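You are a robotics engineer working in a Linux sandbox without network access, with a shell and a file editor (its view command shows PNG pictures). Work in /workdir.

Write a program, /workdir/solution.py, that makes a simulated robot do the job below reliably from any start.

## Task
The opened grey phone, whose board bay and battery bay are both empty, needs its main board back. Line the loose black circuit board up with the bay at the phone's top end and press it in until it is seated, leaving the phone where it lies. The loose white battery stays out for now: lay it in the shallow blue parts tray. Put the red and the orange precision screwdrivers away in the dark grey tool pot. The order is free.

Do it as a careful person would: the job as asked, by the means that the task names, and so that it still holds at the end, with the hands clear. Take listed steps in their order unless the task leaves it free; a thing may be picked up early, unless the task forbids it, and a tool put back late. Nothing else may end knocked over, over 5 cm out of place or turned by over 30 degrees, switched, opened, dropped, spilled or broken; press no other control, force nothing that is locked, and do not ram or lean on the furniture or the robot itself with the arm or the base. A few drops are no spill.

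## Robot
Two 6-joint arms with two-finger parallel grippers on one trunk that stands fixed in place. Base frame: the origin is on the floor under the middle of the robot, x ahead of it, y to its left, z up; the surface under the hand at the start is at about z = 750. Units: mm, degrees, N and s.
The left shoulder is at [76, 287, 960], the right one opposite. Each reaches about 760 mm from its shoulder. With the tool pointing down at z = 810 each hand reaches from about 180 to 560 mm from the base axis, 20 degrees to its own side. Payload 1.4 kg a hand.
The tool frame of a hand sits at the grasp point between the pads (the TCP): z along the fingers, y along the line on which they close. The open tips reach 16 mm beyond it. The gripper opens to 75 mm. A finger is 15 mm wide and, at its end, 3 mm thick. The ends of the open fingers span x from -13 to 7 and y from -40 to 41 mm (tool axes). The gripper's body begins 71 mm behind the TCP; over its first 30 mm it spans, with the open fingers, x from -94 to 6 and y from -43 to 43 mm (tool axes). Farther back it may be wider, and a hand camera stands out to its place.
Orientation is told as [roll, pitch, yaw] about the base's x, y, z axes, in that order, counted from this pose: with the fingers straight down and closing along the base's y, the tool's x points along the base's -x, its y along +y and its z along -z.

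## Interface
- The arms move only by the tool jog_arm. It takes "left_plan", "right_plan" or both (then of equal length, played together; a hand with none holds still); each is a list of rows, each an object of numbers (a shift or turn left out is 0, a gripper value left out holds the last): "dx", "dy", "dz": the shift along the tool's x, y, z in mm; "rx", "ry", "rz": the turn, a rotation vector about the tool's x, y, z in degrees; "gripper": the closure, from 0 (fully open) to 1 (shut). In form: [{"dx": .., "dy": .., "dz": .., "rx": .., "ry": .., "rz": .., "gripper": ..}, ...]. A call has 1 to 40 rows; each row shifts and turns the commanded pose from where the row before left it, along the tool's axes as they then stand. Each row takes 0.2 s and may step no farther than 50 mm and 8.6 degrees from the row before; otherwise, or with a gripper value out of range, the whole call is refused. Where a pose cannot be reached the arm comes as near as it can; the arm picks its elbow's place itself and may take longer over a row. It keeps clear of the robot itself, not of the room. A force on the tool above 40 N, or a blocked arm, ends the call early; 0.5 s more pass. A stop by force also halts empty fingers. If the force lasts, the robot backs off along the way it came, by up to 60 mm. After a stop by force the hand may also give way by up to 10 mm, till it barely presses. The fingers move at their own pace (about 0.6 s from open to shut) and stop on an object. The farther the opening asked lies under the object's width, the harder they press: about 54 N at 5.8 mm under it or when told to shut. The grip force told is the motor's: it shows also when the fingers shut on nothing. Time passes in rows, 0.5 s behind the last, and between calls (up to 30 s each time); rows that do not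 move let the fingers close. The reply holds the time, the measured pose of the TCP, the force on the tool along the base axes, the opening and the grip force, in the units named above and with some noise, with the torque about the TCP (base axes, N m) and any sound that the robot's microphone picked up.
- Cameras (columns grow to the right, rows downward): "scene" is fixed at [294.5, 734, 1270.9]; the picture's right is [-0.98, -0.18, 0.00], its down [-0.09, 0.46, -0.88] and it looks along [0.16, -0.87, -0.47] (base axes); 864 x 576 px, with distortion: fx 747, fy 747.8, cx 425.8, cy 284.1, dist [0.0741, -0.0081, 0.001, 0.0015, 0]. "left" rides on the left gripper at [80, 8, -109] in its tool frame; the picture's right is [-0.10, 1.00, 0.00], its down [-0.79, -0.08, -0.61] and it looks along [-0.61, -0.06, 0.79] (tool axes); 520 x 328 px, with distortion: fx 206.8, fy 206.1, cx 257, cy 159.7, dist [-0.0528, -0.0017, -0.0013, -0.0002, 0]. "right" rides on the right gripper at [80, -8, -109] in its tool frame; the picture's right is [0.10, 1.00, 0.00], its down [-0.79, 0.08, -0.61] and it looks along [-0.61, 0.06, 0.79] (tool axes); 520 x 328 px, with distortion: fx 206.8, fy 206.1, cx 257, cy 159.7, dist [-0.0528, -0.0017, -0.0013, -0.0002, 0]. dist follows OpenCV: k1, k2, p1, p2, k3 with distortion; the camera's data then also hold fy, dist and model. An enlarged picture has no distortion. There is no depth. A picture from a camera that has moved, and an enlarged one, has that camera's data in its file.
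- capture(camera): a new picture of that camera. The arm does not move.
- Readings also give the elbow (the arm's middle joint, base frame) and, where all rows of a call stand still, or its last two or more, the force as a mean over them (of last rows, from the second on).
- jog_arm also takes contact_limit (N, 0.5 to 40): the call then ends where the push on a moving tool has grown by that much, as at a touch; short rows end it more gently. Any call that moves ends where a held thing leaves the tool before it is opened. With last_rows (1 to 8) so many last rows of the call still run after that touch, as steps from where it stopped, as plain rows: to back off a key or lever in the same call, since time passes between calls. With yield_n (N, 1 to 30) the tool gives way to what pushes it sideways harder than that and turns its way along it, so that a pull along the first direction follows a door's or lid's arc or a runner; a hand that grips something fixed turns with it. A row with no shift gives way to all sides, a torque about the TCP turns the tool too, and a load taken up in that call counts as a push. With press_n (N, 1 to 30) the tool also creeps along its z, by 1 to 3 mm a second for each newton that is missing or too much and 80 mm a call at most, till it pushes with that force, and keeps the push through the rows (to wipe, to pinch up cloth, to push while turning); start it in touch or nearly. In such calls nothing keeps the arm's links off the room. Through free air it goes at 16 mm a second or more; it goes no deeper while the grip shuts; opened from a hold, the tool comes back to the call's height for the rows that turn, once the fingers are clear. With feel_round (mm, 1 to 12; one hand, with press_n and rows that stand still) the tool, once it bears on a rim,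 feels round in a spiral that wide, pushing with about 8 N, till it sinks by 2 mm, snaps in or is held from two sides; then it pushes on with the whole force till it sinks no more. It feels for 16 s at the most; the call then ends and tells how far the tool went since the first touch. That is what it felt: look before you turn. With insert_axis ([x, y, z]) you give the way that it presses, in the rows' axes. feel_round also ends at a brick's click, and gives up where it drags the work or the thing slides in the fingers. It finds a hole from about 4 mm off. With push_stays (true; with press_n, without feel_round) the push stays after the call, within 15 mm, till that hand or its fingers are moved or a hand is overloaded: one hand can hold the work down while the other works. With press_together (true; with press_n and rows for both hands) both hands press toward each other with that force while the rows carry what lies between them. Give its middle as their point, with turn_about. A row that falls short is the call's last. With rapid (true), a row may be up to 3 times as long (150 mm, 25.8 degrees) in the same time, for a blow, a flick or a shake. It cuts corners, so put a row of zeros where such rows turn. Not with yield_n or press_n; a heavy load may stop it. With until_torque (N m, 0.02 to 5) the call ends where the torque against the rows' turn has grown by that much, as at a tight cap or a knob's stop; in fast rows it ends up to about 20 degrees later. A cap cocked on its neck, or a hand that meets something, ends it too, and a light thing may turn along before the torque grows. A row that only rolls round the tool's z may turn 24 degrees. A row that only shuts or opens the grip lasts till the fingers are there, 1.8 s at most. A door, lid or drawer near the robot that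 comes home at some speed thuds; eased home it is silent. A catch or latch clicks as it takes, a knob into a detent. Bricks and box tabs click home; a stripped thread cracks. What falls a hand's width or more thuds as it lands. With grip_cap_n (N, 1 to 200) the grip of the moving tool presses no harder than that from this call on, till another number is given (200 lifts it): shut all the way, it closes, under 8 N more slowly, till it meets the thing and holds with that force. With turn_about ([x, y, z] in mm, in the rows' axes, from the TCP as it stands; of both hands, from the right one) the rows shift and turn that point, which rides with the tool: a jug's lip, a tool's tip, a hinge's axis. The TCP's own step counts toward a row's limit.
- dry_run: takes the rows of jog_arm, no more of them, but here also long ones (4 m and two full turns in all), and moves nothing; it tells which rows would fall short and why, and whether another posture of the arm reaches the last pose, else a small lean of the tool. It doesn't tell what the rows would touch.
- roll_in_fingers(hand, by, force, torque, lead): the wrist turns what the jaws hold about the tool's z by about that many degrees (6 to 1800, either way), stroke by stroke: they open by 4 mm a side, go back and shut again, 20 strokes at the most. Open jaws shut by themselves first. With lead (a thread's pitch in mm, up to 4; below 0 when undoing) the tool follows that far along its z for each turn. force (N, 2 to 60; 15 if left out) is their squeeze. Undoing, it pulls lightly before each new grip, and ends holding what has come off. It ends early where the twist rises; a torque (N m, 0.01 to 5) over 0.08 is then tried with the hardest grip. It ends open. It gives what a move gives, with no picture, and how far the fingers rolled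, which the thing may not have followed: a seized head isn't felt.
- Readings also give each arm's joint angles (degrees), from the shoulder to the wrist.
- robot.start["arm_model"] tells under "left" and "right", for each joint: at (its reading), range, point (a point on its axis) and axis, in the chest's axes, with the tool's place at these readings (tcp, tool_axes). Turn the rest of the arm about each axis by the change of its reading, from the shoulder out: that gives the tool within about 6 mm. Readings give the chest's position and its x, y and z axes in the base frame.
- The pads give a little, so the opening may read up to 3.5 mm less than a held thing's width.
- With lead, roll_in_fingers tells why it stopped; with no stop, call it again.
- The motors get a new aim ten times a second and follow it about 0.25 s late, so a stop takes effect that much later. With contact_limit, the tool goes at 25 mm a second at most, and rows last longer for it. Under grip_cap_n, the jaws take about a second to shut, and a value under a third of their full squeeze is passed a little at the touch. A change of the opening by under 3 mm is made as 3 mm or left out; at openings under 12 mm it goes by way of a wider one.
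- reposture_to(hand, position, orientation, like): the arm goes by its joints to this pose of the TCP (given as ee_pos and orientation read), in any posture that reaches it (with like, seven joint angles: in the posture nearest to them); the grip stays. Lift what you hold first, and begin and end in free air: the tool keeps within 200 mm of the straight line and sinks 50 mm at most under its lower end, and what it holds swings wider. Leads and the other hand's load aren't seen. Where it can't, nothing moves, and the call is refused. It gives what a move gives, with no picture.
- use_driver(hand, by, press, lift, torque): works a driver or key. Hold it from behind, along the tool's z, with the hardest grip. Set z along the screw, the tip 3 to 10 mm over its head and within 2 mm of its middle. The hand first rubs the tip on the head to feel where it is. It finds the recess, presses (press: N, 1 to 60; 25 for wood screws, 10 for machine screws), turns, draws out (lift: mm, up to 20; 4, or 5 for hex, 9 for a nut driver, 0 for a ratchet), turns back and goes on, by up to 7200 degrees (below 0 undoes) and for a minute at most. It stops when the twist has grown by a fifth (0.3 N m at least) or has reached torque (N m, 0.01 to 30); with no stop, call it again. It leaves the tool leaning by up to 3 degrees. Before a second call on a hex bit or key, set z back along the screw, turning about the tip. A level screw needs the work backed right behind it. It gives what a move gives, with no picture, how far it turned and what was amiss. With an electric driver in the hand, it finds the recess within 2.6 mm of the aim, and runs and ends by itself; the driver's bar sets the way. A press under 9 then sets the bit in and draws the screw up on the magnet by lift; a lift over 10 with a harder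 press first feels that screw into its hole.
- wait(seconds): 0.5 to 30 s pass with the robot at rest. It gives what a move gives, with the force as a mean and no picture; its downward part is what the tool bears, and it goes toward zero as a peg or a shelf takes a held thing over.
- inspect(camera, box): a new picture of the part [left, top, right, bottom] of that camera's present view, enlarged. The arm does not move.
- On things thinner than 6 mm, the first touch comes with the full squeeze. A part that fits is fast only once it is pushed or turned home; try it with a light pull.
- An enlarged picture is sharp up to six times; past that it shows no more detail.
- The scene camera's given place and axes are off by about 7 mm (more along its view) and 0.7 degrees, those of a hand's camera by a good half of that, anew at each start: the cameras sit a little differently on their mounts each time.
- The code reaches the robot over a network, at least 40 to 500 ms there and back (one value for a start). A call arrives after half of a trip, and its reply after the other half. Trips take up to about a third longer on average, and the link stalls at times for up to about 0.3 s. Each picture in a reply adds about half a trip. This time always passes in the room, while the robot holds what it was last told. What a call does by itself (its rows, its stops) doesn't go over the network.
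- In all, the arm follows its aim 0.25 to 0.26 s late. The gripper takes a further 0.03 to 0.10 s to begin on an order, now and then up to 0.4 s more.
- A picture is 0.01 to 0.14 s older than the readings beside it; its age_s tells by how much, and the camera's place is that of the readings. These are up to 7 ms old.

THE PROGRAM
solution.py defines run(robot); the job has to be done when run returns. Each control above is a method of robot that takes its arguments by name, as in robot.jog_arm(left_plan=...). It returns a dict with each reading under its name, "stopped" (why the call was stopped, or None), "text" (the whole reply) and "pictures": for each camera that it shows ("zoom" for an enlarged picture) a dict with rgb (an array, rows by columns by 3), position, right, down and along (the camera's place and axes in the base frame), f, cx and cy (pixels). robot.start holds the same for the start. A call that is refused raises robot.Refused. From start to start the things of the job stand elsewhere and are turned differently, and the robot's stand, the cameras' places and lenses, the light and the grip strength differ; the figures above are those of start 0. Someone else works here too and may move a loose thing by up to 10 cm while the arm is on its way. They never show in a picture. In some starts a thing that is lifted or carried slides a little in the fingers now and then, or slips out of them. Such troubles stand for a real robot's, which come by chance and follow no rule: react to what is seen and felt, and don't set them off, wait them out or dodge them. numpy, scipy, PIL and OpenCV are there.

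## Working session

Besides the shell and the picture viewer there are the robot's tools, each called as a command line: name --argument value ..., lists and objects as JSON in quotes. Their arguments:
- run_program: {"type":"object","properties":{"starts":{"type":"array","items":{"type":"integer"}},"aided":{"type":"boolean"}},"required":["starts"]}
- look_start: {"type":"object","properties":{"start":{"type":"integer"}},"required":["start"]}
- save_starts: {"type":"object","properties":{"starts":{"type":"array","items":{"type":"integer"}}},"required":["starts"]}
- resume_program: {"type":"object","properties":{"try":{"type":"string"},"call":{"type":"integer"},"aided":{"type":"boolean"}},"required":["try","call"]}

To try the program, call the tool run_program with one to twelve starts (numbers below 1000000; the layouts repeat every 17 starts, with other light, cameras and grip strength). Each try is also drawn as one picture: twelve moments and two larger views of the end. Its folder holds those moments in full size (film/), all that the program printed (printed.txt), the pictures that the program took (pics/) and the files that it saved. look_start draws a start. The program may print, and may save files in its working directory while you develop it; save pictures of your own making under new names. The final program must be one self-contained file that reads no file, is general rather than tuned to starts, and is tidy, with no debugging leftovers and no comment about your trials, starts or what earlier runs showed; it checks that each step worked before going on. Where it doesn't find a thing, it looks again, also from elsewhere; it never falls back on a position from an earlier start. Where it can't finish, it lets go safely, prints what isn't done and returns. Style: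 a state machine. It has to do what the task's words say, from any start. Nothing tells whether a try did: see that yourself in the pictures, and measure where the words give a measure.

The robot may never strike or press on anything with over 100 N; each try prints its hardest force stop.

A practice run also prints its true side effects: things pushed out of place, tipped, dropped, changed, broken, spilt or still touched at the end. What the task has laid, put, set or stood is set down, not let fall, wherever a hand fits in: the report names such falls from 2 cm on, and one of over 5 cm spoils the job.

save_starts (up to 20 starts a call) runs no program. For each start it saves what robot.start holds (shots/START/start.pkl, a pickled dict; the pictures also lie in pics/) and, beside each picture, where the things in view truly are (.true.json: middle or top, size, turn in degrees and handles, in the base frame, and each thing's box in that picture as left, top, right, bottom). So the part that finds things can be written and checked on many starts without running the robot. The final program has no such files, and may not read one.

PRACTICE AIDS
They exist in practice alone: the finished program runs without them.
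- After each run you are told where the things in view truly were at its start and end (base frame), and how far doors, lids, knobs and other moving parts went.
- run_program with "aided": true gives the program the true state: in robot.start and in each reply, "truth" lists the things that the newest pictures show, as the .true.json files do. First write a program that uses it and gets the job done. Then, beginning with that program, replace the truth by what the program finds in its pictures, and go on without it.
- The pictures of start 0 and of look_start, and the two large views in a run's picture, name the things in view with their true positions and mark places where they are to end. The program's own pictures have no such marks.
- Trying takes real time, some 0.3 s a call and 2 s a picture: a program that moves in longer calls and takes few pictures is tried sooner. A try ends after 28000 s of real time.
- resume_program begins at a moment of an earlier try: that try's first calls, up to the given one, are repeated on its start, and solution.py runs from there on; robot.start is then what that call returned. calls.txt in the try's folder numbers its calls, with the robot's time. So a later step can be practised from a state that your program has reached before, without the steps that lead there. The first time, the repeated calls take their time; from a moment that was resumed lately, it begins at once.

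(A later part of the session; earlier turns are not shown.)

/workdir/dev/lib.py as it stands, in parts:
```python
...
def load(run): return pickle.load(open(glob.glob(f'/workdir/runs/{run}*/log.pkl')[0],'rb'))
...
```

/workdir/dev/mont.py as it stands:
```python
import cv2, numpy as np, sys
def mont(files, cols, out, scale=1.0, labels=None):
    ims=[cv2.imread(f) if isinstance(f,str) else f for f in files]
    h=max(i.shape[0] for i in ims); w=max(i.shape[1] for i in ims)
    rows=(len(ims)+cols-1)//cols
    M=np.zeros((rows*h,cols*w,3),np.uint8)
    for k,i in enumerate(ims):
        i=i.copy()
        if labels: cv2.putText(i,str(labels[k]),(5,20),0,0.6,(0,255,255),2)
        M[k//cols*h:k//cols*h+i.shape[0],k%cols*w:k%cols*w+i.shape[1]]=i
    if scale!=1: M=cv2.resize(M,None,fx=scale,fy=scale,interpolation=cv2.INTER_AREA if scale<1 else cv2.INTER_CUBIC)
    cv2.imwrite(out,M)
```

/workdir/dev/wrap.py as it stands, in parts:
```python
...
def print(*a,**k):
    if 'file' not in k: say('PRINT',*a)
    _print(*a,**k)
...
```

```bash
cd /workdir && cat dev/src/60_job.py
```

```text
# ---------------------------------------------------------------- the job

VIEWS = [(side, rigid(place) @ pointing(yaw, lean)) for side, place, yaw, lean in (
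    ("left", (280, 150, 1000), 0, 0), ("right", (280, -150, 1000), 0, 0),
    ("left", (380, 200, 1030), 0, 33), ("right", (390, -150, 1030), 0, 25),
    ("left", (420, 30, 980), -15, 12), ("right", (420, -20, 1000), 30, 28),
    ("left", (330, 330, 1020), 10, 18), ("right", (340, -330, 980), -10, 10))]
PARKED = {"left": rigid((260, 320, 1000)) @ pointing(), "right": rigid((260, -320, 1000)) @ pointing()}
BAY_FRAME = np.array([(x, y, 3) for x in (-70, 30) for y in (-42, 42)])
NOTHING = np.zeros((0, 3))
SQUEEZE = {BOARD: 22.0, BATTERY: 25.0, RED: 45.0, ORANGE: 45.0}
TASKS = {BOARD: "the main board is not seated in the phone", RED: "the red screwdriver is not in the pot",
         ORANGE: "the orange screwdriver is not in the pot", BATTERY: "the battery is not in the tray"}
TRIES = 7


class Job:
    """The state machine. Each state is a method that returns the next; a Setback leads to `recover`."""

    def __init__(self, robot):
        self.robot = robot
        self.arms = {side: Arm(robot, side) for side in SIDES}
        self.where, self.table = {}, []
        self.done, self.tries, self.rounds = set(), Counter(), Counter()
        self.arm = self.arms["left"]
        self.part = self.plan = self.held = self.origin = None

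    def run(self):
        state = self.survey
        while state:
            try:
                state = state()
            except (Setback, self.robot.Refused) as trouble:
                print(f"{state.__name__}: {trouble}")
                state = self.choose if state == self.recover else self.recover
        print("; ".join(task for part, task in TASKS.items() if part not in self.done) or "all is done")

    def again(self, step, limit):
        """Counts a step's rounds within the present try."""
        self.rounds[step] += 1
        if self.rounds[step] > limit:
            raise Setback(f"too many rounds of {step}")

    # ------------------------------------------------------------ moving

    def things(self):
        """What the hands must keep clear of."""
        return self.where if self.held is None else without(self.where, self.part)

    def load(self):
        if self.held is None:
            return NOTHING
        return apply(self.held, np.vstack([self.part.border(), self.part.block()]))

    def park(self, arm):
        if norm(arm.pose[:3, 3] - PARKED[arm.side][:3, 3]) > 30:
            arm.travel(PARKED[arm.side], self.where, NOTHING)

    def go(self, arm, pose):
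        """Takes one arm to a pose, with the other out of its way."""
        for other in self.arms.values():
            if other is not arm:
                self.park(other)
        self.arm = arm
        arm.travel(pose, self.things(), self.load())
        self.check_hold()

    def rise(self, height):
        """Lifts the hand straight up, drawing it in where its reach ends."""
        arm = self.arm
        for inward in (0, 0.2, 0.5):
            goal = rigid(height * ((0, 0, 1) - inward * arm.outward(arm.pose))) @ arm.pose
            if arm.joints_for(goal, arm.joints, 1.0) is not None:
                break
        arm.move(goal)

    def touch_down(self, pose):
        """Lowers the tool to a pose at which something bears it, and leans on that lightly."""
        self.arm.move(raised(pose, -1.5), pace=4)
        self.arm.follow([self.arm.joints], (0, 0, -3))

    def holding(self):
        return self.held is not None and abs(self.arm.width - self.plan.grasp.width) < 4

    def check_hold(self):
        if self.held is not None and not self.holding():
            raise Setback(f"the {self.part.name} is not in the fingers")

    def release(self, spare):
        self.held = None
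        self.arm.grip(max(self.arm.width + spare, 15))

    def lay(self, pose):
        """Sets the held part down at a pose and lifts the hand off it."""
        tool = replace(self.plan.grasp, roll=0).tool(pose) if self.part in DRIVERS else pose @ inv(self.held)
        self.arm.settle(raised(tool, 22), level=1.5, height=4)
        self.check_hold()
        self.touch_down(tool)
        self.release(7)
        self.where[self.part] = pose
        self.rise(HOVER)

    # ------------------------------------------------------------ looking

    def note(self, part, pose):
        self.where[part] = pose
        if part is POT and POTTED in self.where:
            self.where[POTTED] = pose
        if part is not BOTTLE:
            self.table.append(part.centre(pose)[:2])

    def footing(self, part, pose):
        """How high the phone or the tray may hold the part off the table."""
        inner = apply(pose, part.border(-min(8, part.half.min())))
        return max([height for base, height in ((PHONE, PHONE.top), (TRAY, TRAY_FLOOR))
                    if part in HOMES and base in self.where and base.distance(self.where[base], inner).min() == 0],
                   default=0.0)

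    def sight(self, part, guess, radius=25.0):
        """Looks closely for a part near `guess` and notes its pose; tells whether it is there."""
        arm, centre = self.arm, part.centre(guess)
        frame = centre + (part.radius + radius / 2) * np.array([(1, 0, 0), (-1, 0, 0), (0, 1, 0), (0, -1, 0)])
        picture = arm.picture(frame).covered_by(apply(arm.pose, self.load()))
        for score, pose in match(part, picture, centre[:2], radius, 0.6 * part.grain, part.YAWS):
            footing = self.footing(part, pose)
            if score < 0.15:
                pose = None
            elif footing:
                pose = pinpoint(part, picture, raised(pose, footing), 8, (-4, 0, 4), (3, 3, 3, 4, 4, 4))
            else:
                pose = arm.measure(part, picture, pose)
            if pose is not None:
                self.note(part, pose)
                return True
        return False

    def confirm(self, part, radius=25.0):
        """Sights a part where it was seen last; if it is gone, it is forgotten."""
        if not self.sight(part, self.where[part], radius):
            del self.where[part]
            raise Setback(f"the {part.name} is not where it was")

    def search(self, wanted, views):
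        """Looks from one place after another till these things are found."""
        for side, view in views:
            missing = [part for part in wanted if part not in self.where]
            if not missing:
                return
            arm = self.arms[side]
            self.go(arm, view)
            if arm.width < WIDEST - 2:
                arm.grip(WIDEST)
            if not arm.knows_fingers:
                arm.find_fingers()
            picture = arm.picture()
            middle = picture.on_level(picture.centre * (1, 0.6), 0)[0, :2]
            for part in missing:
                arm.develop(picture)
                if part is BOTTLE:
                    pose = find_bottle(picture)
                    if pose is not None:
                        self.note(part, pose)
                    continue
                for score, guess in match(part, picture, middle, 300, max(part.grain, 2.0), part.YAWS, 3):
                    if score < 0.12 or self.sight(part, guess, 15):
                        break

    def look_at(self, point, **options):
        self.go(self.arm, view_of(self.arm, point, self.things(), self.load(), **options))

    def look_in_hand(self):
        """Measures how the part lies in the fingers."""
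        arm, part = self.arm, self.part
        self.check_hold()
        guess = arm.pose @ self.held
        spread = (4, 1, 1, 0.1, 2, 1) if part in DRIVERS else (3, 3, 3, 5, 5, 3)
        pose = pinpoint(part, arm.picture(apply(guess, part.corners(12))), guess, 14, (-3, 0, 3), spread)
        if pose is not None:
            self.held = inv(arm.pose) @ pose
        return pose is not None

    def look_at_bay(self, guess):
        """Measures the phone and the board over it; returns the board's pose in the phone's frame."""
        arm = self.arm
        picture = arm.picture(apply(self.where[PHONE], np.vstack([BAY_FRAME, apply(guess, BOARD.corners(8))])))
        cover = apply(self.where[PHONE] @ guess, BOARD.block())
        phone = arm.measure(PHONE, picture.covered_by(cover), self.where[PHONE], (2, 2, 0.7))
        if phone is not None:
            self.where[PHONE] = phone
        board = pinpoint(BOARD, arm.develop(picture), self.where[PHONE] @ guess, 14, (-6, -3, 0, 3, 6), [3] * 6)
        if board is None:
            raise Setback("the board is not seen over its bay")
        return inv(self.where[PHONE]) @ board

    # ------------------------------------------------------------ states: finding and taking

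    def survey(self):
        self.search((PHONE, BOARD, BATTERY, TRAY, RED, ORANGE, POT, BOTTLE), VIEWS[:4])
        return self.choose

    def choose(self):
        """Starts a try at the open task that has had the fewest."""
        self.held = None
        self.rounds.clear()
        open_tasks = [part for part in HOMES if part not in self.done and self.tries[part] < TRIES]
        if not open_tasks:
            return self.finish
        self.part = min(open_tasks, key=lambda part: self.tries[part] // 3 + 3 * self.pinned(part))
        self.tries[self.part] += 1
        return self.locate

    def pinned(self, part):
        """Whether a screwdriver lies on the part."""
        return part in self.where and any(
            part.distance(self.where[part], apply(self.where[driver], driver.border())).min() == 0
            for driver in DRIVERS if driver in self.where and driver is not part)

    def locate(self):
        wanted = (HOMES[self.part], self.part)
        self.search(wanted, VIEWS)
        for part in wanted:
            if part not in self.where:
                self.tries[self.part] += 2
                raise Setback(f"the {part.name} is not to be seen")
        return self.approach

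    def approach(self):
        """Goes over the part and makes sure that the grasp still suits it."""
        self.again("approaching", 6)
        part = self.part
        self.plan = make_plan(self.arms.values(), part, self.where, self.table)
        if self.plan is None:
            return self.fetch
        arm, grasp = self.plan.arm, self.plan.grasp
        self.go(arm, grasp.tool(self.where[part], HOVER))
        arm.grip(WIDEST if part in DRIVERS else grasp.opening)
        self.confirm(part, 35)
        tool = grasp.tool(self.where[part], HOVER)
        close = gap(tool, arm.pose) < 25 and norm(turn_of(inv(tool) @ arm.pose)) < 15
        suits = fits(grasp.tool(self.where[part]), grasp.opening, surroundings(part, self.where))
        return self.take if close and suits else self.approach

    def take(self):
        arm, grasp, part = self.arm, self.plan.grasp, self.part
        if part in DRIVERS:
            arm.grip(grasp.opening)
        arm.move(grasp.tool(self.where[part], 20))
        self.confirm(part, 15)
        self.origin = self.where[part]
        arm.settle(grasp.tool(self.origin, 14 if part in DRIVERS else 9), tries=4)
        if self.footing(part, self.origin) == PHONE.top:
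            arm.move(grasp.tool(lying(*self.origin[:2, 3], yaw_of(self.origin)), PHONE.top + 0.5), pace=3)
        else:
            self.touch_down(grasp.tool(self.origin))
        if grasp.roll:
            arm.grip(13)
            arm.follow([arm.joints], (0, 0, -4))
        arm.grip(0, SQUEEZE[part])
        self.held = inv(grasp.tool(np.eye(4)))
        self.check_hold()
        self.rise(HOVER - 10)
        self.look_in_hand()
        if self.plan.stop is not None:
            return self.lay_nearer
        return {PHONE: self.line_up, TRAY: self.lay_in_tray, POT: self.stand_in_pot}[HOMES[part]]

    def lay_nearer(self):
        self.go(self.arm, replace(self.plan.grasp, roll=0).tool(self.plan.stop, HOVER))
        self.lay(self.plan.stop)
        self.confirm(self.part)
        return self.approach

    def fetch(self):
        """Draws a part that no grasp reaches toward the nearer shoulder, with the shut fingertips."""
        part, pose = self.part, self.where[self.part]
        arm = min(self.arms.values(), key=lambda arm: norm(pose[:3, 3] - arm.shoulder))
        others, outward = without(self.where, part), arm.outward(pose)

        def tool(lean):
            point = part.centre(self.where[part]) * (1, 1, 0) + (13 * outward if part in DRIVERS else (0, 0, part.top))
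            return Grasp(0, 0, heading(outward), lean, 0, 0, 0).tool(rigid(point + (0, 0, TABLE)))

        lean = next((lean for lean in range(0, 43, 6)
                     if fits(tool(lean), 0, others) and arm.reaches(raised(tool(lean), 25))), None)
        shifts = (apply(rigid(turn=(0, 0, turn)), -length * outward)
                  for length in (60, 30) for turn in (0, 20, -20, 40, -40, 60, -60))
        shift = next((shift for shift in shifts
                      if all(room(apply(rigid(share * shift) @ pose, part.border()), others) > 4 * share
                             for share in (0.5, 1))), None)
        if lean is None or shift is None:
            raise Setback(f"the {part.name} can't be reached")
        self.go(arm, raised(tool(lean), 25))
        self.confirm(part, 35)
        arm.grip(0)
        arm.settle(raised(tool(lean), 12), level=2)
        self.touch_down(tool(lean))
        arm.drag(shift[:2], 2 if part in DRIVERS else 7)
        self.rise(HOVER)
        arm.grip(WIDEST)
        self.where[part] = rigid(shift) @ self.where[part]
        self.confirm(part, 65)
        return self.approach

    # ------------------------------------------------------------ states: the board

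    def line_up(self):
        """Brings the board just over its bay and lets it in."""
        arm = self.arm

        def tool(height):
            return raised(self.where[PHONE], height) @ inv(self.held)

        beyond = rigid(-32 * tool(0)[:3, 0] * (1, 1, 0)) @ tool(32)
        self.go(arm, beyond if arm.reaches(beyond) and fits(beyond, arm.width, self.things()) else tool(45))
        self.confirm(PHONE, 35)
        arm.move(tool(24))
        for height in (24, 9.5, 9, 9, 9, 9):
            if height < 24:
                arm.move(tool(height), pace=5)
                arm.settle(tool(height), level=0.5, height=1.2, turn=0.6, tries=10)
            self.check_hold()
            board = self.look_at_bay(inv(self.where[PHONE]) @ arm.pose @ self.held)
            self.held = inv(arm.pose) @ self.where[PHONE] @ board
            if norm(board[:2, 3]) < 0.8 and board[2, 3] < 11 and norm(turn_of(board)) < 1.5:
                break
        self.release(11)
        self.where[BOARD] = raised(self.where[PHONE], BAY_FLOOR)
        self.rise(22)
        return self.check_bay

    def check_bay(self):
        """Presses a board that lies in its bay; one that has caught on the rim is nudged first."""
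        self.again("checking the bay", 6)
        board = self.look_at_bay(inv(self.where[PHONE]) @ self.where[BOARD])
        self.where[BOARD] = self.where[PHONE] @ board
        if norm(board[:2, 3]) > 10 or abs(yaw_of(board)) > 6:
            return self.approach
        inside = norm(board[:2, 3]) < 1.6 and board[2, 3] < 6.8
        return self.press if inside or self.rounds["nudging"] > 2 * self.rounds["pressing"] + 1 else self.nudge

    def fingertips_on_board(self):
        arm = self.arm
        top = lying(*self.where[BOARD][:2, 3], yaw_of(self.where[PHONE]))
        tool = replace(self.plan.grasp, lean=min(self.plan.grasp.lean, 14)).tool(top, 7.5)
        if not arm.reaches(raised(tool, 20)):
            tool = self.plan.grasp.tool(top, 7.5)
        arm.grip(0)
        arm.move(raised(tool, 10))
        arm.settle(raised(tool, 10), level=1.5, tries=3)
        self.touch_down(tool)

    def leave_board(self):
        self.arm.follow([self.arm.joints])
        self.rise(26)
        self.arm.grip(WIDEST)

    def nudge(self):
        self.again("nudging", 5)
        miss = (self.where[PHONE] - self.where[BOARD])[:2, 3]
        self.fingertips_on_board()
        self.arm.drag(miss * (1 + 1 / max(norm(miss), 0.1)), 5)
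        self.leave_board()
        return self.check_bay

    def press(self):
        """Pushes straight down, ever harder, till the board snaps home."""
        self.again("pressing", 3)
        arm = self.arm
        self.fingertips_on_board()
        touch = arm.joints
        for push in range(7, 38, 3):
            if arm.snapped:
                break
            arm.follow([touch] * 2, (0, 0, -push))
        self.leave_board()
        if not arm.snapped:
            return self.nudge
        self.where[BOARD] = self.where[PHONE] @ self.look_at_bay(raised(np.eye(4), BAY_FLOOR))
        if gap(self.where[BOARD], self.where[PHONE]) > 4:
            raise Setback("the board does not lie in its bay")
        self.done.add(BOARD)
        return self.choose

    # ------------------------------------------------------------ states: the battery

    def lay_in_tray(self):
        def goal():
            pose = into_tray(self.arm, self.plan.grasp, self.where)
            if pose is None:
                raise Setback("the tray is out of reach")
            return pose

        self.go(self.arm, raised(goal(), HOVER) @ inv(self.held))
        self.confirm(TRAY)
        self.look_in_hand()
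        self.lay(goal())
        return self.check_tray

    def check_tray(self):
        self.arm.grip(WIDEST)
        self.confirm(BATTERY)
        self.sight(TRAY, self.where[TRAY], 15)
        corners = apply(inv(self.where[TRAY]) @ self.where[BATTERY], BATTERY.corners())
        if (np.abs(corners[:, :2]) > TRAY.half).any() or corners[:, 2].max() > 11:
            raise Setback("the battery does not lie flat in the tray")
        self.done.add(BATTERY)
        return self.choose

    # ------------------------------------------------------------ states: the screwdrivers

    def stand_in_pot(self):
        arm = self.arm

        def poses():
            way = into_pot(arm, self.held, self.things(), 4 if POTTED in self.where else -4)
            if way is None:
                raise Setback("the pot is out of reach")
            return way

        self.look_at(POT.centre(self.where[POT]), yaw=heading(poses()[0][:3, 2]), leans=(35, 45, 25))
        self.confirm(POT, 35)
        self.look_in_hand()
        over, inside, down = poses()
        self.go(arm, over)
        arm.settle(over, level=2, height=4, turn=2, tries=3)
        self.check_hold()
        arm.move(inside, pace=8)
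        arm.move(down, pace=6)
        arm.settle(down, level=3, height=3, turn=3, tries=2)
        self.check_hold()
        self.release(9)
        del self.where[self.part]
        self.where[POTTED] = self.where[POT]
        arm.move(rigid((0, 0, 14)) @ arm.pose @ rigid((0, 0, -35)))
        arm.move(rigid((0, 0, 50)) @ arm.pose @ rigid((0, 0, -30)), pace=20)
        return self.check_pot

    def check_pot(self):
        """The pot must stand, with the screwdriver's colour in its mouth or nowhere else."""
        part = self.part
        self.arm.grip(WIDEST)
        self.look_at(POT.centre(self.where[POT]), leans=(15, 25, 35, 45))
        self.confirm(POT)
        if not shows_in_pot(part, self.arm, self.where[POT]):
            self.search((part,), VIEWS[:4])
            if part in self.where:
                raise Setback(f"the {part.name} lies outside the pot")
        self.done.add(part)
        return self.choose

    # ------------------------------------------------------------ states: trouble and the end

    def recover(self):
        """Lays back what is held, frees the hand and has the part sought anew."""
        arm = self.arm
        try:
            arm.play([{}])
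            if self.holding():
                self.rise(70 if self.part in DRIVERS else 25)
                self.go(arm, replace(self.plan.grasp, roll=0).tool(self.origin, HOVER))
                self.lay(self.origin)
        finally:
            if self.held is not None:
                self.release(8)
            if arm.pose[2, 3] < TABLE + 150:
                self.rise(50)
            arm.grip(WIDEST)
            if self.part in self.where and not self.sight(self.part, self.where[self.part], 40):
                del self.where[self.part]
        return self.choose

    def finish(self):
        for arm in self.arms.values():
            try:
                self.park(arm)
            except (Setback, self.robot.Refused) as trouble:
                print(f"the {arm.side} arm stays where it is: {trouble}")


def shows_in_pot(driver, arm, pot):
    """Whether the screwdriver's colour is seen in or just over the pot's mouth."""
    mouth = apply(pot, np.vstack([POT.corners(-7, POT.top), POT.corners(0, POT.top + 25)]))
    picture = arm.picture(mouth)
    inside = picture.covered_by(mouth).hidden > picture.hidden
    colours = tones(cv2.GaussianBlur(picture.rgb, (0, 0), 1.5))[inside]
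    hue = tones(driver.paint[tuple(driver.cell(np.array((45.0, 0.0))).astype(int))])[1:]
    along, across = colours[:, 1:] @ hue / norm(hue), colours[:, 1:] @ (hue[::-1] * (1, -1)) / norm(hue)
    return np.mean((along > 0.6 * norm(hue)) & (np.abs(across) < 0.3 * along)) > 0.003


def run(robot):
    Job(robot).run()
```

```bash
cd /workdir && cat dev/wrap.py dev/lib.py dev/j.py dev/c.py dev/sh.py; ls dev runs runs/012_start17 shots
```

```text
# ---------------------------------------------------------------- DEV ONLY
import pickle, time, traceback, os, functools
LOG=[]
np.set_printoptions(precision=1,suppress=True,linewidth=170)
_f=open('dev.txt','w')
def say(*a): print('%3d'%len(LOG),*a,file=_f); _f.flush()
def P(T): return 'None' if T is None else '[%.1f %.1f %.1f | %.1f %.1f %.1f]'%(*T[:3,3],*turn_of(T))
def PT(T): return '[%.1f %.1f %.1f | %.1f %.1f %.1f]'%(*T[:3,3],*Rotation.from_matrix((T@pointing())[:3,:3]).as_euler('xyz',degrees=True))
class Logged:
    def __init__(s,r): s._r=r; s.start=r.start; s.Refused=r.Refused; LOG.append(('start',{},r.start))
    def __getattr__(s,n):
        def f(**k):
            r=getattr(s._r,n)(**k); LOG.append((n,dict(k),r))
            extra=[l for l in r['text'].split('\n') if n=='jog_arm' and not l.startswith(('left','right','chest','clock','stops so'))]
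            if extra: say('   !!',extra, r.get(JOB[0].arm.side+'_wrist_force'))
            return r
        return f
JOB=[None]
TN={BOARD:'black main',PHONE:'grey phone',BATTERY:'white phone',TRAY:'tray',RED:'red prec',ORANGE:'orange prec',POT:'pot',BOTTLE:'bottle'}
def truth(name):
    for _,_,r in LOG[::-1]:
        for t in r.get('truth',[]):
            if name in t['name'] and 'centre' in t and 'goal' not in t['name'] and 'key' not in t['name']: return t
def err(part,pose):
    t=truth(TN[part])
    if t is None or pose is None: return ''
    return 'err %s true %s y%d t%d'%(part.centre(pose)[:2]-t['centre'][:2],[int(v) for v in t['centre']],t['yaw'],t['tilt'])
LAST={}
def _hook(owner,name,after=None,before=None):
    g=owner if isinstance(owner,dict) else None
    f=g[name] if g else getattr(owner,name)
    @functools.wraps(f)
    def w(*a,**k):
        if before: before(*a,**k)
        r=f(*a,**k)
        if after: after(r,*a,**k)
        return r
    if g: g[name]=w
    else: setattr(owner,name,w)
def _pic(r,arm,*a,**k): LOG[-1][1].update(pose=r.pose,hidden=np.packbits(r.hidden),tool=arm.pose)
_hook(Arm,'picture',_pic)
def _m(r,part,pic,c,rad,*a,**k):
    LAST['m']=r[0][0] if r else -1
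    if rad>200: say('   wide',part.name,' '.join('%.2f(%d,%d)'%(s,*part.centre(p)[:2]) for s,p in r))
_hook(globals(),'match',_m)
_hook(globals(),'fit_contour',lambda r,*a,**k:LAST.update(f='sup %.2f sh %.2f'%(r.support,r.shown)))
def _s(r,job,part,guess,*a,**k):
    LOG[-1][1].update(thing=part.name,found=job.where.get(part) if r else None,guess=guess)
    say('  sight',job.arm.side[0],part.name,'OK' if r else 'NO','m %.2f'%LAST.get('m',0),LAST.get('f'),(P(job.where[part])+err(part,job.where[part])) if r else part.centre(guess))
_hook(Job,'sight',_s,lambda *a,**k:LAST.clear())
_hook(globals(),'find_bottle',lambda r,*a:say('  bottle',P(r),err(BOTTLE,r)))
_hook(Arm,'find_fingers',lambda r,a:say('  fingers',LAST['f'],a.errors[6:9]))
def _h(r,job):
    LOG[-1][1].update(thing=job.part.name,found=job.arm.pose@job.held)
    say('  hand',r,'m %.2f'%LAST.get('m',0),LAST.get('f'),'w',job.arm.width,P(job.plan.grasp.tool(np.eye(4))@job.held),err(job.part,job.arm.pose@job.held))
_hook(Job,'look_in_hand',_h)
def _b(r,job,g):
    LOG[-1][1].update(thing=BOARD.name,found=job.where[PHONE]@r,phone=job.where[PHONE]); t=truth('black main'); p=truth('opened grey')
    say('  bay',P(r),LAST.get('f'),'ph',LAST.get('ph'),t and (np.subtract(t['centre'],p['centre'])-(50,0,0),t['yaw']-p['yaw'],t['tilt'],t['foot_top_z']))
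_hook(Job,'look_at_bay',_b)
_hook(Arm,'measure',lambda r,*a,**k:LAST.update(ph=LAST['f']))
_hook(globals(),'make_plan',lambda p,*a:say('  plan',p and (p.arm.side,p.grasp,P(p.stop))))
_hook(globals(),'shows_in_pot',lambda r,*a:say('  shows',r))
_hook(Job,'touch_down',lambda r,job,pose:say('  touch',(job.arm.pose-pose)[:3,3],LOG[-1][2][job.arm.side+'_wrist_force']))
_hook(Job,'release',None,lambda job,s:say('  release',PT(job.arm.pose),job.arm.width))
for _n in 'survey locate approach take lay_nearer fetch line_up check_bay nudge press lay_in_tray check_tray stand_in_pot check_pot recover finish'.split():
    _hook(Job,_n,None,lambda job,_n=_n:(JOB.__setitem__(0,job),say(_n.upper(),job.part and job.part.name)))
_print=print
def print(*a,**k):
    if 'file' not in k: say('PRINT',*a)
    _print(*a,**k)
_run=run
def run(robot):
    try: _run(Logged(robot))
    except Exception: say(traceback.format_exc()); _print('CRASH',traceback.format_exc()[-400:])
    finally: pickle.dump(LOG,open('log.pkl','wb'))
import glob, pickle, sys, time, os
sys.path.insert(0,'/workdir/dev')
from mont import mont
_src=''.join(open(f).read() for f in sorted(glob.glob('/workdir/dev/src/*.py')))
open('/tmp/_sol.py','w').write(_src)
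exec(compile(_src,'/tmp/_sol.py','exec'))
np.set_printoptions(precision=2,suppress=True,linewidth=170)
def load(run): return pickle.load(open(glob.glob(f'/workdir/runs/{run}*/log.pkl')[0],'rb'))
def draw(pic,pts,col=(0,255,0),im=None,sc=1):
    if im is None:
        im=np.ascontiguousarray(np.clip(pic.rgb,0,255).astype(np.uint8)[:,:,::-1])
        if sc!=1: im=cv2.resize(im,None,fx=sc,fy=sc,interpolation=cv2.INTER_CUBIC)
    for u in pts:
        if np.isfinite(u).all() and abs(u).max()<5000: cv2.circle(im,tuple(np.round(((u+0.5)*sc-0.5)*16).astype(int)),10,col,-1,cv2.LINE_AA,4)
    return im
NAMES={'black main':BOARD,'grey phone':PHONE,'white phone':BATTERY,'tray':TRAY,'red prec':RED,'orange prec':ORANGE,'pot':POT}
PARTS={p.name:p for p in (BOARD,PHONE,BATTERY,TRAY,RED,ORANGE,POT)}
def picof(entry):
    n,k,r=entry; d=list(r['pictures'].values())[0]; pic=Picture(d)
    if 'pose' in k: pic.pose=k['pose']; pic.hidden=np.unpackbits(k['hidden'])[:pic.hidden.size].reshape(pic.hidden.shape)
    return pic
from lib import *
L=load(sys.argv[1]); side=sys.argv[2]
for i in range(int(sys.argv[3]),int(sys.argv[4])):
    n,k,r=L[i]
    if n=='jog_arm':
        rows=k.get(side+'_plan',[]); print(i,len(rows),'t%.0f'%r['clock'],r[side+'_ee_pos'],np.delete(r[side+'_joint angles'],2),r[side+'_wrist_force'],r[side+'_grip_width'],'sum',np.array([sum(x.get(c,0) for x in rows) for c in('dx','dy','dz','rx','ry','rz')]).round(1))
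from lib import *
L=load(sys.argv[1]); side=sys.argv[2]; last=None; prev=None
for i,(n,k,r) in enumerate(L[:int(sys.argv[4])]):
    if n=='jog_arm': last=r
    if 'tool' in k and k['camera']==side and i>=int(sys.argv[3]) and k.get('found') is not None:
        print(i+1,k['thing'],'told',last[side+'_ee_pos'],'corr',(k['tool'][:3,3]-last[side+'_ee_pos']).round(1),'found',k['found'][:3,3].round(1))
from lib import *
# usage: sh.py run cols scale idx...   (idx = the number printed in dev.txt)
L=load(sys.argv[1]); ims=[];lab=[]
for i in map(int,sys.argv[4:]):
    j=i-1
    while not L[j][2].get('pictures'): j-=1
    pic=picof(L[j]); k=L[j][1]; im=draw(pic,[])
    if 'thing' in k and k.get('found') is not None and not os.environ.get('RAW'):
        part=PARTS[k['thing']]; im=draw(pic,pic.project(apply(k['found'],part.edges((inv(k['found'])@pic.pose)[:3,3]).points)),im=im)
    ims.append(im); lab.append(i)
mont(ims,int(sys.argv[2]),'view/a.png',float(sys.argv[3]),lab)
dev:
ba.pkl
ba.py
base0.py
base1.py
c.py
e1.py
e2.py
e3.py
e4.py
e5.py
e6.py
e7.py
e8.py
e9.py
geo1.pkl
geo1.py
geo2.py
geo3.pkl
geo3.py
geo4.py
j.py
kin0.py
lag.py
lib.py
mk.sh
mont.py
p1.py
s1.py
s2.py
s3.py
s4.py
s5.py
sh.py
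src
src_old
t1.py
t2.py
t3.py
truepose.py
v1.py
v2.pkl
v2.py
v3.py
v4.py
v5.py
v6.py
v7.py
v8.py
wrap.py
zm.py

runs:
002_start0
003_start0
004_start0
005_start7
006_start16
007_start17
007_start19
007_start20
007_start25
007_start26
007_start27
007_start28
007_start30
008_start17
008_start26
009_start17
009_start19
009_start26
010_start17
010_start34
011_start17
011_start26
012_start17

runs/012_start17:
calls.txt
dev.txt
film
film.png
log.pkl
pics
printed.txt
solution.py

shots:
0
1
10
11
12
13
14
15
16
2
3
4
5
6
7
8
9
```

```bash
cd /workdir && sed -n '1,400p' runs/012_start17/dev.txt | awk '$1>=105 && $1<=160' | cut -c1-220; cd dev; python3 j.py 012 right 112 156 | cut -c1-230
```

```text
105   sight r red screwdriver OK m 0.59 sup 0.86 sh 1.00 [470.3 -110.1 750.0 | 0.0 0.0 144.7]err [  79.7 -286.6] true [349, 206, 754] y-90 t88
105 APPROACH red screwdriver
105   plan ('right', Grasp(cost=0.5, along=59, yaw=0, lean=0, roll=0, width=7.0, opening=26.0), 'None')
108   sight r red screwdriver OK m 0.60 sup 0.61 sh 1.00 [462.7 -111.2 750.0 | 0.0 0.0 140.8]err [  74.1 -285. ] true [349, 206, 754] y-90 t88
108 TAKE red screwdriver
111   sight r red screwdriver OK m 0.59 sup 0.62 sh 1.00 [461.4 -110.9 750.0 | 0.0 0.0 141.5]err [  72.5 -285.1] true [349, 206, 754] y-90 t88
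117   touch [-0.5  0.3  1.8] [-2.5, -2.4, 7.0]
120   hand True m 0.56 sup 0.66 sh 0.75 w 5.5 [-1.7 1.8 -0.7 | 0.1 2.5 -1.9] err [  75.9 -283.1] true [349, 206, 754] y-90 t88
120 STAND_IN_POT red screwdriver
122   sight r tool pot NO m 0.15 None [557.4 200.9 830. ]
122 PRINT stand_in_pot: the tool pot is not where it was
122 RECOVER red screwdriver
129   touch [-3.1  0.7  1.6] [0.6, 0.6, 6.4]
129   release [411.2 -72.7 767.6 | 0.1 -0.2 141.5] 5.7
133   sight r red screwdriver OK m 0.60 sup 0.62 sh 1.00 [462.6 -110.2 750.0 | 0.0 0.0 147.4]err [  70.6 -288.7] true [349, 206, 754] y-90 t88
133 PRINT recover: a pose was out of reach
133 LOCATE red screwdriver
136    wide tool pot 0.24(477,111) 0.22(543,105) 0.21(193,-124)
137   sight l tool pot NO m 0.14 None [477.2 111.1 830. ]
138   sight l tool pot NO m 0.13 None [543.2 105.1 830. ]
139   sight l tool pot NO m 0.14 None [ 193.2 -124.9  830. ]
142    wide tool pot 0.24(301,-251) 0.23(483,-85) 0.21(539,-137)
143   sight r tool pot NO m 0.19 sup 0.16 sh 0.93 [ 301.7 -252.   830. ]
144   sight r tool pot NO m 0.15 None [483.7 -86.  830. ]
145   sight r tool pot NO m 0.13 None [ 539.7 -138.   830. ]
148    wide tool pot 0.57(605,281) 0.29(539,343) 0.23(845,363)
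149   sight l tool pot OK m 0.51 sup 0.93 sh 1.00 [598.0 283.1 750.0 | 0.0 0.0 2.9]err [-0.  -6.9] true [598, 290, 790] y36 t0
149 APPROACH red screwdriver
149   plan ('right', Grasp(cost=0.5, along=59, yaw=0, lean=0, roll=0, width=7.0, opening=26.0), '[449.9 12.1 750.0 | 0.0 0.0 147.4]')
153   sight r red screwdriver OK m 0.60 sup 0.60 sh 1.00 [461.8 -110.4 750.0 | 0.0 0.0 147.0]err [  70.  -288.6] true [349, 206, 754] y-90 t88
153 TAKE red screwdriver
156   sight r red screwdriver OK m 0.58 sup 0.65 sh 0.92 [460.4 -112.0 750.0 | 0.0 0.0 145.6]err [  69.3 -289.2] true [349, 206, 754] y-90 t88
112 1 t148 [417.3, -69.6, 783.5] [  38.6   41.9   93.7   43.7   90.  -102.7] [4.7, 3.0, -1.7] 26.0 sum [-0.1 -6.1 -4.   1.  -0.3  0.8]
113 1 t149 [416.2, -74.1, 779.3] [  38.3   41.9   94.7   43.    90.2 -103.1] [3.8, 3.5, -0.4] 26.0 sum [ 3.4  9.6  9.3 -1.8  0.1 -0.1]
114 1 t150 [413.3, -73.6, 780.1] [  38.5   41.9   94.5   43.8   90.  -103. ] [-1.6, -1.5, -1.5] 26.0 sum [-3.6 -5.4 -7.4  1.1 -0.2  0. ]
115 6 t152 [414.5, -73.2, 768.5] [  38.5   43.4   94.8   41.9   90.1 -103. ] [-0.8, 0.0, 3.8] 26.0 sum [ 0.2  8.4 28.4 -2.1 -0.3 -0. ]
116 1 t153 [413.8, -73.1, 767.8] [  38.5   43.6   94.7   42.2   89.8 -103. ] [-2.5, -2.4, 7.0] 26.0 sum [-4.6  7.8  6.7 -1.8 -1.3 -0. ]
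117 2 t154 [416.3, -69.9, 767.5] [  38.5   43.6   94.7   41.2   89.7 -103.2] [-1.0, -2.0, 5.2] 5.7 sum [0 0 0 0 0 0]
118 6 t156 [416.4, -70.4, 797.7] [  38.6   40.3   92.8   46.7   89.8 -103.3] [-0.1, -0.3, -2.9] 5.5 sum [  5.1 -19.1 -56.    4.4   1.6  -0.2]
120 21 t162 [474.6, 127.6, 935.5] [46.  44.7 61.4 29.2 90.6  0.5] [1.0, 0.7, 1.0] 5.5 sum [-189.4  -69.9  -50.3   27.   -25.3   97.4]
122 1 t163 [474.5, 127.6, 935.5] [46.  44.7 61.4 29.2 90.6  0.5] [0.1, 0.5, 1.2] 5.5 sum [0 0 0 0 0 0]
123 9 t165 [475.2, 127.3, 1002.0] [45.9 47.4 41.5 46.4 90.6  0.4] [-2.8, -4.0, -2.2] 5.5 sum [-46.2  -2.5 -48.   -0.1   0.6  -0.2]
124 21 t170 [411.6, -76.4, 808.0] [  38.4   38.6   93.1   49.1   90.  -103.1] [-2.4, -2.1, -0.7] 5.5 sum [201.7  76.6  99.4 -28.5  24.9 -97. ]
125 1 t171 [414.6, -71.4, 786.9] [  38.6   41.3   93.8   44.9   90.  -103. ] [-4.4, -2.7, 1.6] 5.5 sum [-3.1 -1.2 30.8 -0.5 -0.1 -0.2]
126 1 t172 [414.7, -73.6, 786.9] [  38.4   41.2   93.9   45.1   89.9 -103.1] [4.6, 4.6, -1.8] 5.5 sum [ 3.1 -1.  -9.9  1.   0.2  0.1]
127 8 t174 [412.8, -73.5, 768.1] [  38.6   43.1   95.5   41.4   90.  -102.9] [-0.3, -0.5, 3.9] 5.7 sum [-2.1  4.  33.3 -1.2 -0.3  0.1]
128 1 t175 [411.2, -72.7, 767.6] [  38.7   43.2   95.6   41.5   89.8 -102.8] [0.6, 0.6, 6.4] 5.7 sum [-6.1 10.2  6.8 -2.2 -1.5 -0. ]
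129 2 t177 [410.8, -74.7, 768.8] [  38.7   43.    95.5   42.    90.2 -102.7] [1.7, 0.2, 1.8] 15.3 sum [0 0 0 0 0 0]
130 8 t179 [401.2, -81.0, 803.9] [  38.9   36.1   98.4   45.1   90.2 -102.6] [0.6, -0.1, -2.3] 15.6 sum [  1.6  -6.  -59.7   1.4   0.4   0.1]
131 2 t181 [401.4, -80.9, 804.0] [  38.9   36.1   98.4   45.1   90.2 -102.6] [1.1, -0.7, -2.0] 74.9 sum [0 0 0 0 0 0]
133 21 t186 [246.9, -327.9, 980.9] [ -7.   -8.2 112.   76.6  89.7  -7.3] [2.7, 1.2, 0.9] 74.9 sum [ 266.8  127.5 -169.4   -2.    -0.3  141.8]
134 0 t189 [246.8, -327.9, 980.9] [ -7.   -8.2 112.1  76.6  89.7  -7.3] [1.9, 0.4, 0.4] 74.9 sum [0 0 0 0 0 0]
139 0 t193 [246.7, -327.9, 980.8] [ -7.1  -8.2 112.1  76.6  89.7  -7.2] [2.8, -0.5, 0.8] 74.9 sum [0 0 0 0 0 0]
140 10 t196 [268.4, -157.0, 982.1] [29.1  4.3 99.8 76.4 89.3 29.3] [-2.0, -3.1, -2.0] 74.9 sum [-23.8 171.4  -0.8   0.5  -0.    0.1]
145 9 t200 [246.6, -328.4, 982.2] [ -6.9  -7.9 111.6  77.2  90.   -7.3] [2.6, 1.0, 0.1] 74.9 sum [  25.  -171.1   -0.2   -0.2    0.1   -1. ]
146 0 t203 [246.5, -328.4, 982.1] [ -7.   -7.9 111.6  77.2  90.   -7.3] [1.3, 0.5, 0.8] 74.9 sum [0 0 0 0 0 0]
149 0 t207 [246.4, -328.5, 982.1] [ -7.   -7.9 111.6  77.2  90.   -7.3] [1.8, 0.7, 0.8] 74.9 sum [0 0 0 0 0 0]
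150 22 t213 [403.5, -79.3, 789.6] [  38.4   37.   100.7   41.4   89.6 -109. ] [-3.2, -2.7, 0.5] 74.9 sum [-298.7 -111.1  197.1    0.6   -0.9 -147.3]
151 2 t214 [403.6, -79.2, 789.6] [  38.4   37.   100.7   41.4   89.6 -109. ] [-1.5, -2.5, 0.6] 74.9 sum [0 0 0 0 0 0]
153 2 t216 [404.0, -78.8, 789.7] [  38.5   37.   100.7   41.2   89.6 -109. ] [-0.9, -2.0, 1.2] 26.5 sum [0 0 0 0 0 0]
154 3 t217 [398.6, -82.7, 769.1] [  38.6   39.5  101.9   39.    89.7 -108.2] [-3.9, -2.8, 1.8] 26.5 sum [-1.9  7.9 22.3 -1.6 -0.3  1.2]
```

```bash
cd /workdir/dev && cat > /tmp/x.py <<'E'
from lib import *
L=load('012')
for i in (130,131,133,134,135):
    print(i,L[i][0],L[i][2]['text'][:900].replace('\n',' | '))
    print()
E
cp /tmp/x.py x.py; python3 x.py; grep -n '!!' ../runs/012_start17/dev.txt | cut -c1-300 | head -30
```

```text
130 jog_arm clock: 179.2 | left_ee_pos: [254.0, 322.7, 1006.6] | left_orientation: [0.8, 1.3, 0.5] | left_wrist_force: [1.1, -0.7, 1.0] | left_moment: [0.05, -0.04, 0.06] | left_grip_width: 74.6 | left_finger_force: 0.1 | left_joint angles: [-4.8, -5.8, 0.0, 104.3, 82.8, 90.9, -4.4] | left_elbow: [52.9, 298.9, 1223.1] | right_ee_pos: [401.2, -81.0, 803.9] | right_orientation: [-0.3, 0.3, 141.4] | right_wrist_force: [0.6, -0.1, -2.3] | right_moment: [0.01, -0.07, 0.04] | right_grip_width: 15.6 | right_finger_force: 0.1 | right_joint angles: [38.9, 36.1, 0.0, 98.4, 45.1, 90.2, -102.6] | right_elbow: [197.0, -190.2, 1173.1] | right joints allow a turn about the tool's z of: [230.0, -10.0] | chest position: [-0.1, -0.2, 959.9] | chest axes: [[1.0, 0.0, 0.0], [0.0, 1.0, 0.0], [0.0, 0.0, 1.0]]

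131 jog_arm clock: 180.7 | left_ee_pos: [254.0, 322.7, 1006.6] | left_orientation: [0.8, 1.3, 0.5] | left_wrist_force: [0.8, 0.5, 0.5] | left_mean force: [1.09, -0.37, 0.17] | left_moment: [0.01, -0.01, 0.04] | left_grip_width: 74.6 | left_finger_force: 0.1 | left_joint angles: [-4.8, -5.8, 0.0, 104.3, 82.8, 90.9, -4.4] | left_elbow: [52.9, 298.9, 1223.1] | right_ee_pos: [401.4, -80.9, 804.0] | right_orientation: [-0.3, 0.3, 141.4] | right_wrist_force: [1.1, -0.7, -2.0] | right_mean force: [0.67, 0.13, -2.01] | right_moment: [-0.01, 0.0, 0.03] | right_grip_width: 74.9 | right_finger_force: 0.0 | right_joint angles: [38.9, 36.1, 0.0, 98.4, 45.1, 90.2, -102.6] | right_elbow: [197.0, -190.2, 1173.1] | right joints allow a turn about the tool's z of: [230.0, -10.0] | chest position: [-0.1, -0.2, 959.9] | chest axes: [[1.0, 0.0, 0.0], [0.0, 1.0, 0.0], [0.0, 0.0, 1.0]]

133 jog_arm clock: 186.5 | left_ee_pos: [254.0, 322.7, 1006.6] | left_orientation: [0.8, 1.3, 0.5] | left_wrist_force: [1.6, -0.1, -0.5] | left_moment: [0.05, -0.02, 0.04] | left_grip_width: 74.6 | left_finger_force: 0.2 | left_joint angles: [-4.8, -5.8, 0.0, 104.3, 82.8, 90.9, -4.4] | left_elbow: [52.9, 298.9, 1223.1] | right_ee_pos: [246.9, -327.9, 980.9] | right_orientation: [0.3, 0.5, 0.2] | right_wrist_force: [2.7, 1.2, 0.9] | right_moment: [0.0, -0.01, 0.05] | right_grip_width: 74.9 | right_finger_force: 0.0 | right_joint angles: [-7.0, -8.2, 0.0, 112.0, 76.6, 89.7, -7.3] | right_elbow: [42.8, -298.2, 1220.9] | right joints allow a turn about the tool's z of: [130.0, -120.0] | chest position: [-0.1, -0.2, 959.9] | chest axes: [[1.0, 0.0, 0.0], [0.0, 1.0, 0.0], [0.0, 0.0, 1.0]]

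134 jog_arm clock: 189.3 | left_ee_pos: [278.9, 154.6, 1003.7] | left_orientation: [1.3, 1.2, 0.4] | left_wrist_force: [-3.1, 3.0, -2.1] | left_moment: [0.02, 0.09, -0.07] | left_grip_width: 74.6 | left_finger_force: 0.0 | left_joint angles: [29.2, 7.8, 0.0, 91.1, 82.7, 90.5, 29.6] | left_elbow: [109.0, 273.0, 1222.0] | right_ee_pos: [246.8, -327.9, 980.9] | right_orientation: [0.3, 0.5, 0.2] | right_wrist_force: [1.9, 0.4, 0.4] | right_moment: [-0.03, -0.03, 0.03] | right_grip_width: 74.9 | right_finger_force: 0.1 | right_joint angles: [-7.0, -8.2, 0.0, 112.1, 76.6, 89.7, -7.3] | right_elbow: [42.8, -298.2, 1220.9] | left joints allow a turn about the tool's z of: [160.0, -90.0] | chest position: [-0.1, -0.2, 959.9] | chest axes: [[1.0, 0.0, 0.0], [0.0, 1.0, 0.0], [0.0, 0.0, 1.0]]

135 capture taken

50: 75    !! ['heard: snap'] [-0.9, 2.5, 28.0]
206:332    !! ['stopped in row 2 (right hand): the force on the tool passed its limit at 40 N (the readings are from after the stop); the commanded pose is now the measured one'] [0.2, -0.7, 1.1]
```

```bash
cd /workdir/dev && cat > x.py <<'E'
from lib import *
L=load('012')
for i,(n,k,r) in enumerate(L):
    t=r.get('text','')
    if 'reach' in t:
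        print(i,n,[l for l in t.split('\n') if 'reach' in l], r['stopped'])
print(L[129][2]['text'][-700:])
E
python3 x.py; sed -n '125,135p' ../runs/012_start17/calls.txt | cut -c1-200; grep -n "out of reach" ../runs/012_start17/solution.py
```

```text
129 jog_arm ["right hand out of reach, approached as far as the arm can: row 1 (row 1: the arm can't take that pose from this posture; short by 0.0 mm and 3.0 degrees)"] None
324 jog_arm ["right hand out of reach, approached as far as the arm can: row 1 (row 1: the arm can't take that pose from this posture; short by 0.0 mm and 3.0 degrees)"] None
04.3, 82.8, 90.9, -4.4]
left_elbow: [52.9, 298.9, 1223.1]
right_ee_pos: [410.8, -74.7, 768.8]
right_orientation: [0.6, 0.1, 141.4]
right_wrist_force: [1.7, 0.2, 1.8]
right_mean force: [1.61, 0.7, 0.97]
right_moment: [-0.02, 0.03, 0.0]
right_grip_width: 15.3
right_finger_force: 0.0
right_joint angles: [38.7, 43.0, 0.0, 95.5, 42.0, 90.2, -102.7]
right_elbow: [216.0, -175.1, 1153.0]
right hand out of reach, approached as far as the arm can: row 1 (row 1: the arm can't take that pose from this posture; short by 0.0 mm and 3.0 degrees)
right joints allow a turn about the tool's z of: [230.0, -10.0]
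chest position: [-0.1, -0.2, 959.9]
chest axes: [[1.0, 0.0, 0.0], [0.0, 1.0, 0.0], [0.0, 0.0, 1.0]]
125 171.2 s jog_arm
126 172.1 s jog_arm
127 174.5 s jog_arm
128 175.4 s jog_arm
129 176.9 s jog_arm
130 179.2 s jog_arm
131 180.7 s jog_arm
132 180.9 s inspect
133 186.5 s jog_arm
134 189.3 s jog_arm
135 189.5 s capture
679:            if reply["stopped"] or "out of reach" in reply["text"]:
681:                raise Setback(reply["stopped"] or "a pose was out of reach")
721:                raise Setback("a pose is out of reach")
729:            raise Setback("a pose is out of reach")
1411:                raise Setback("the tray is out of reach")
1438:                raise Setback("the pot is out of reach")
```

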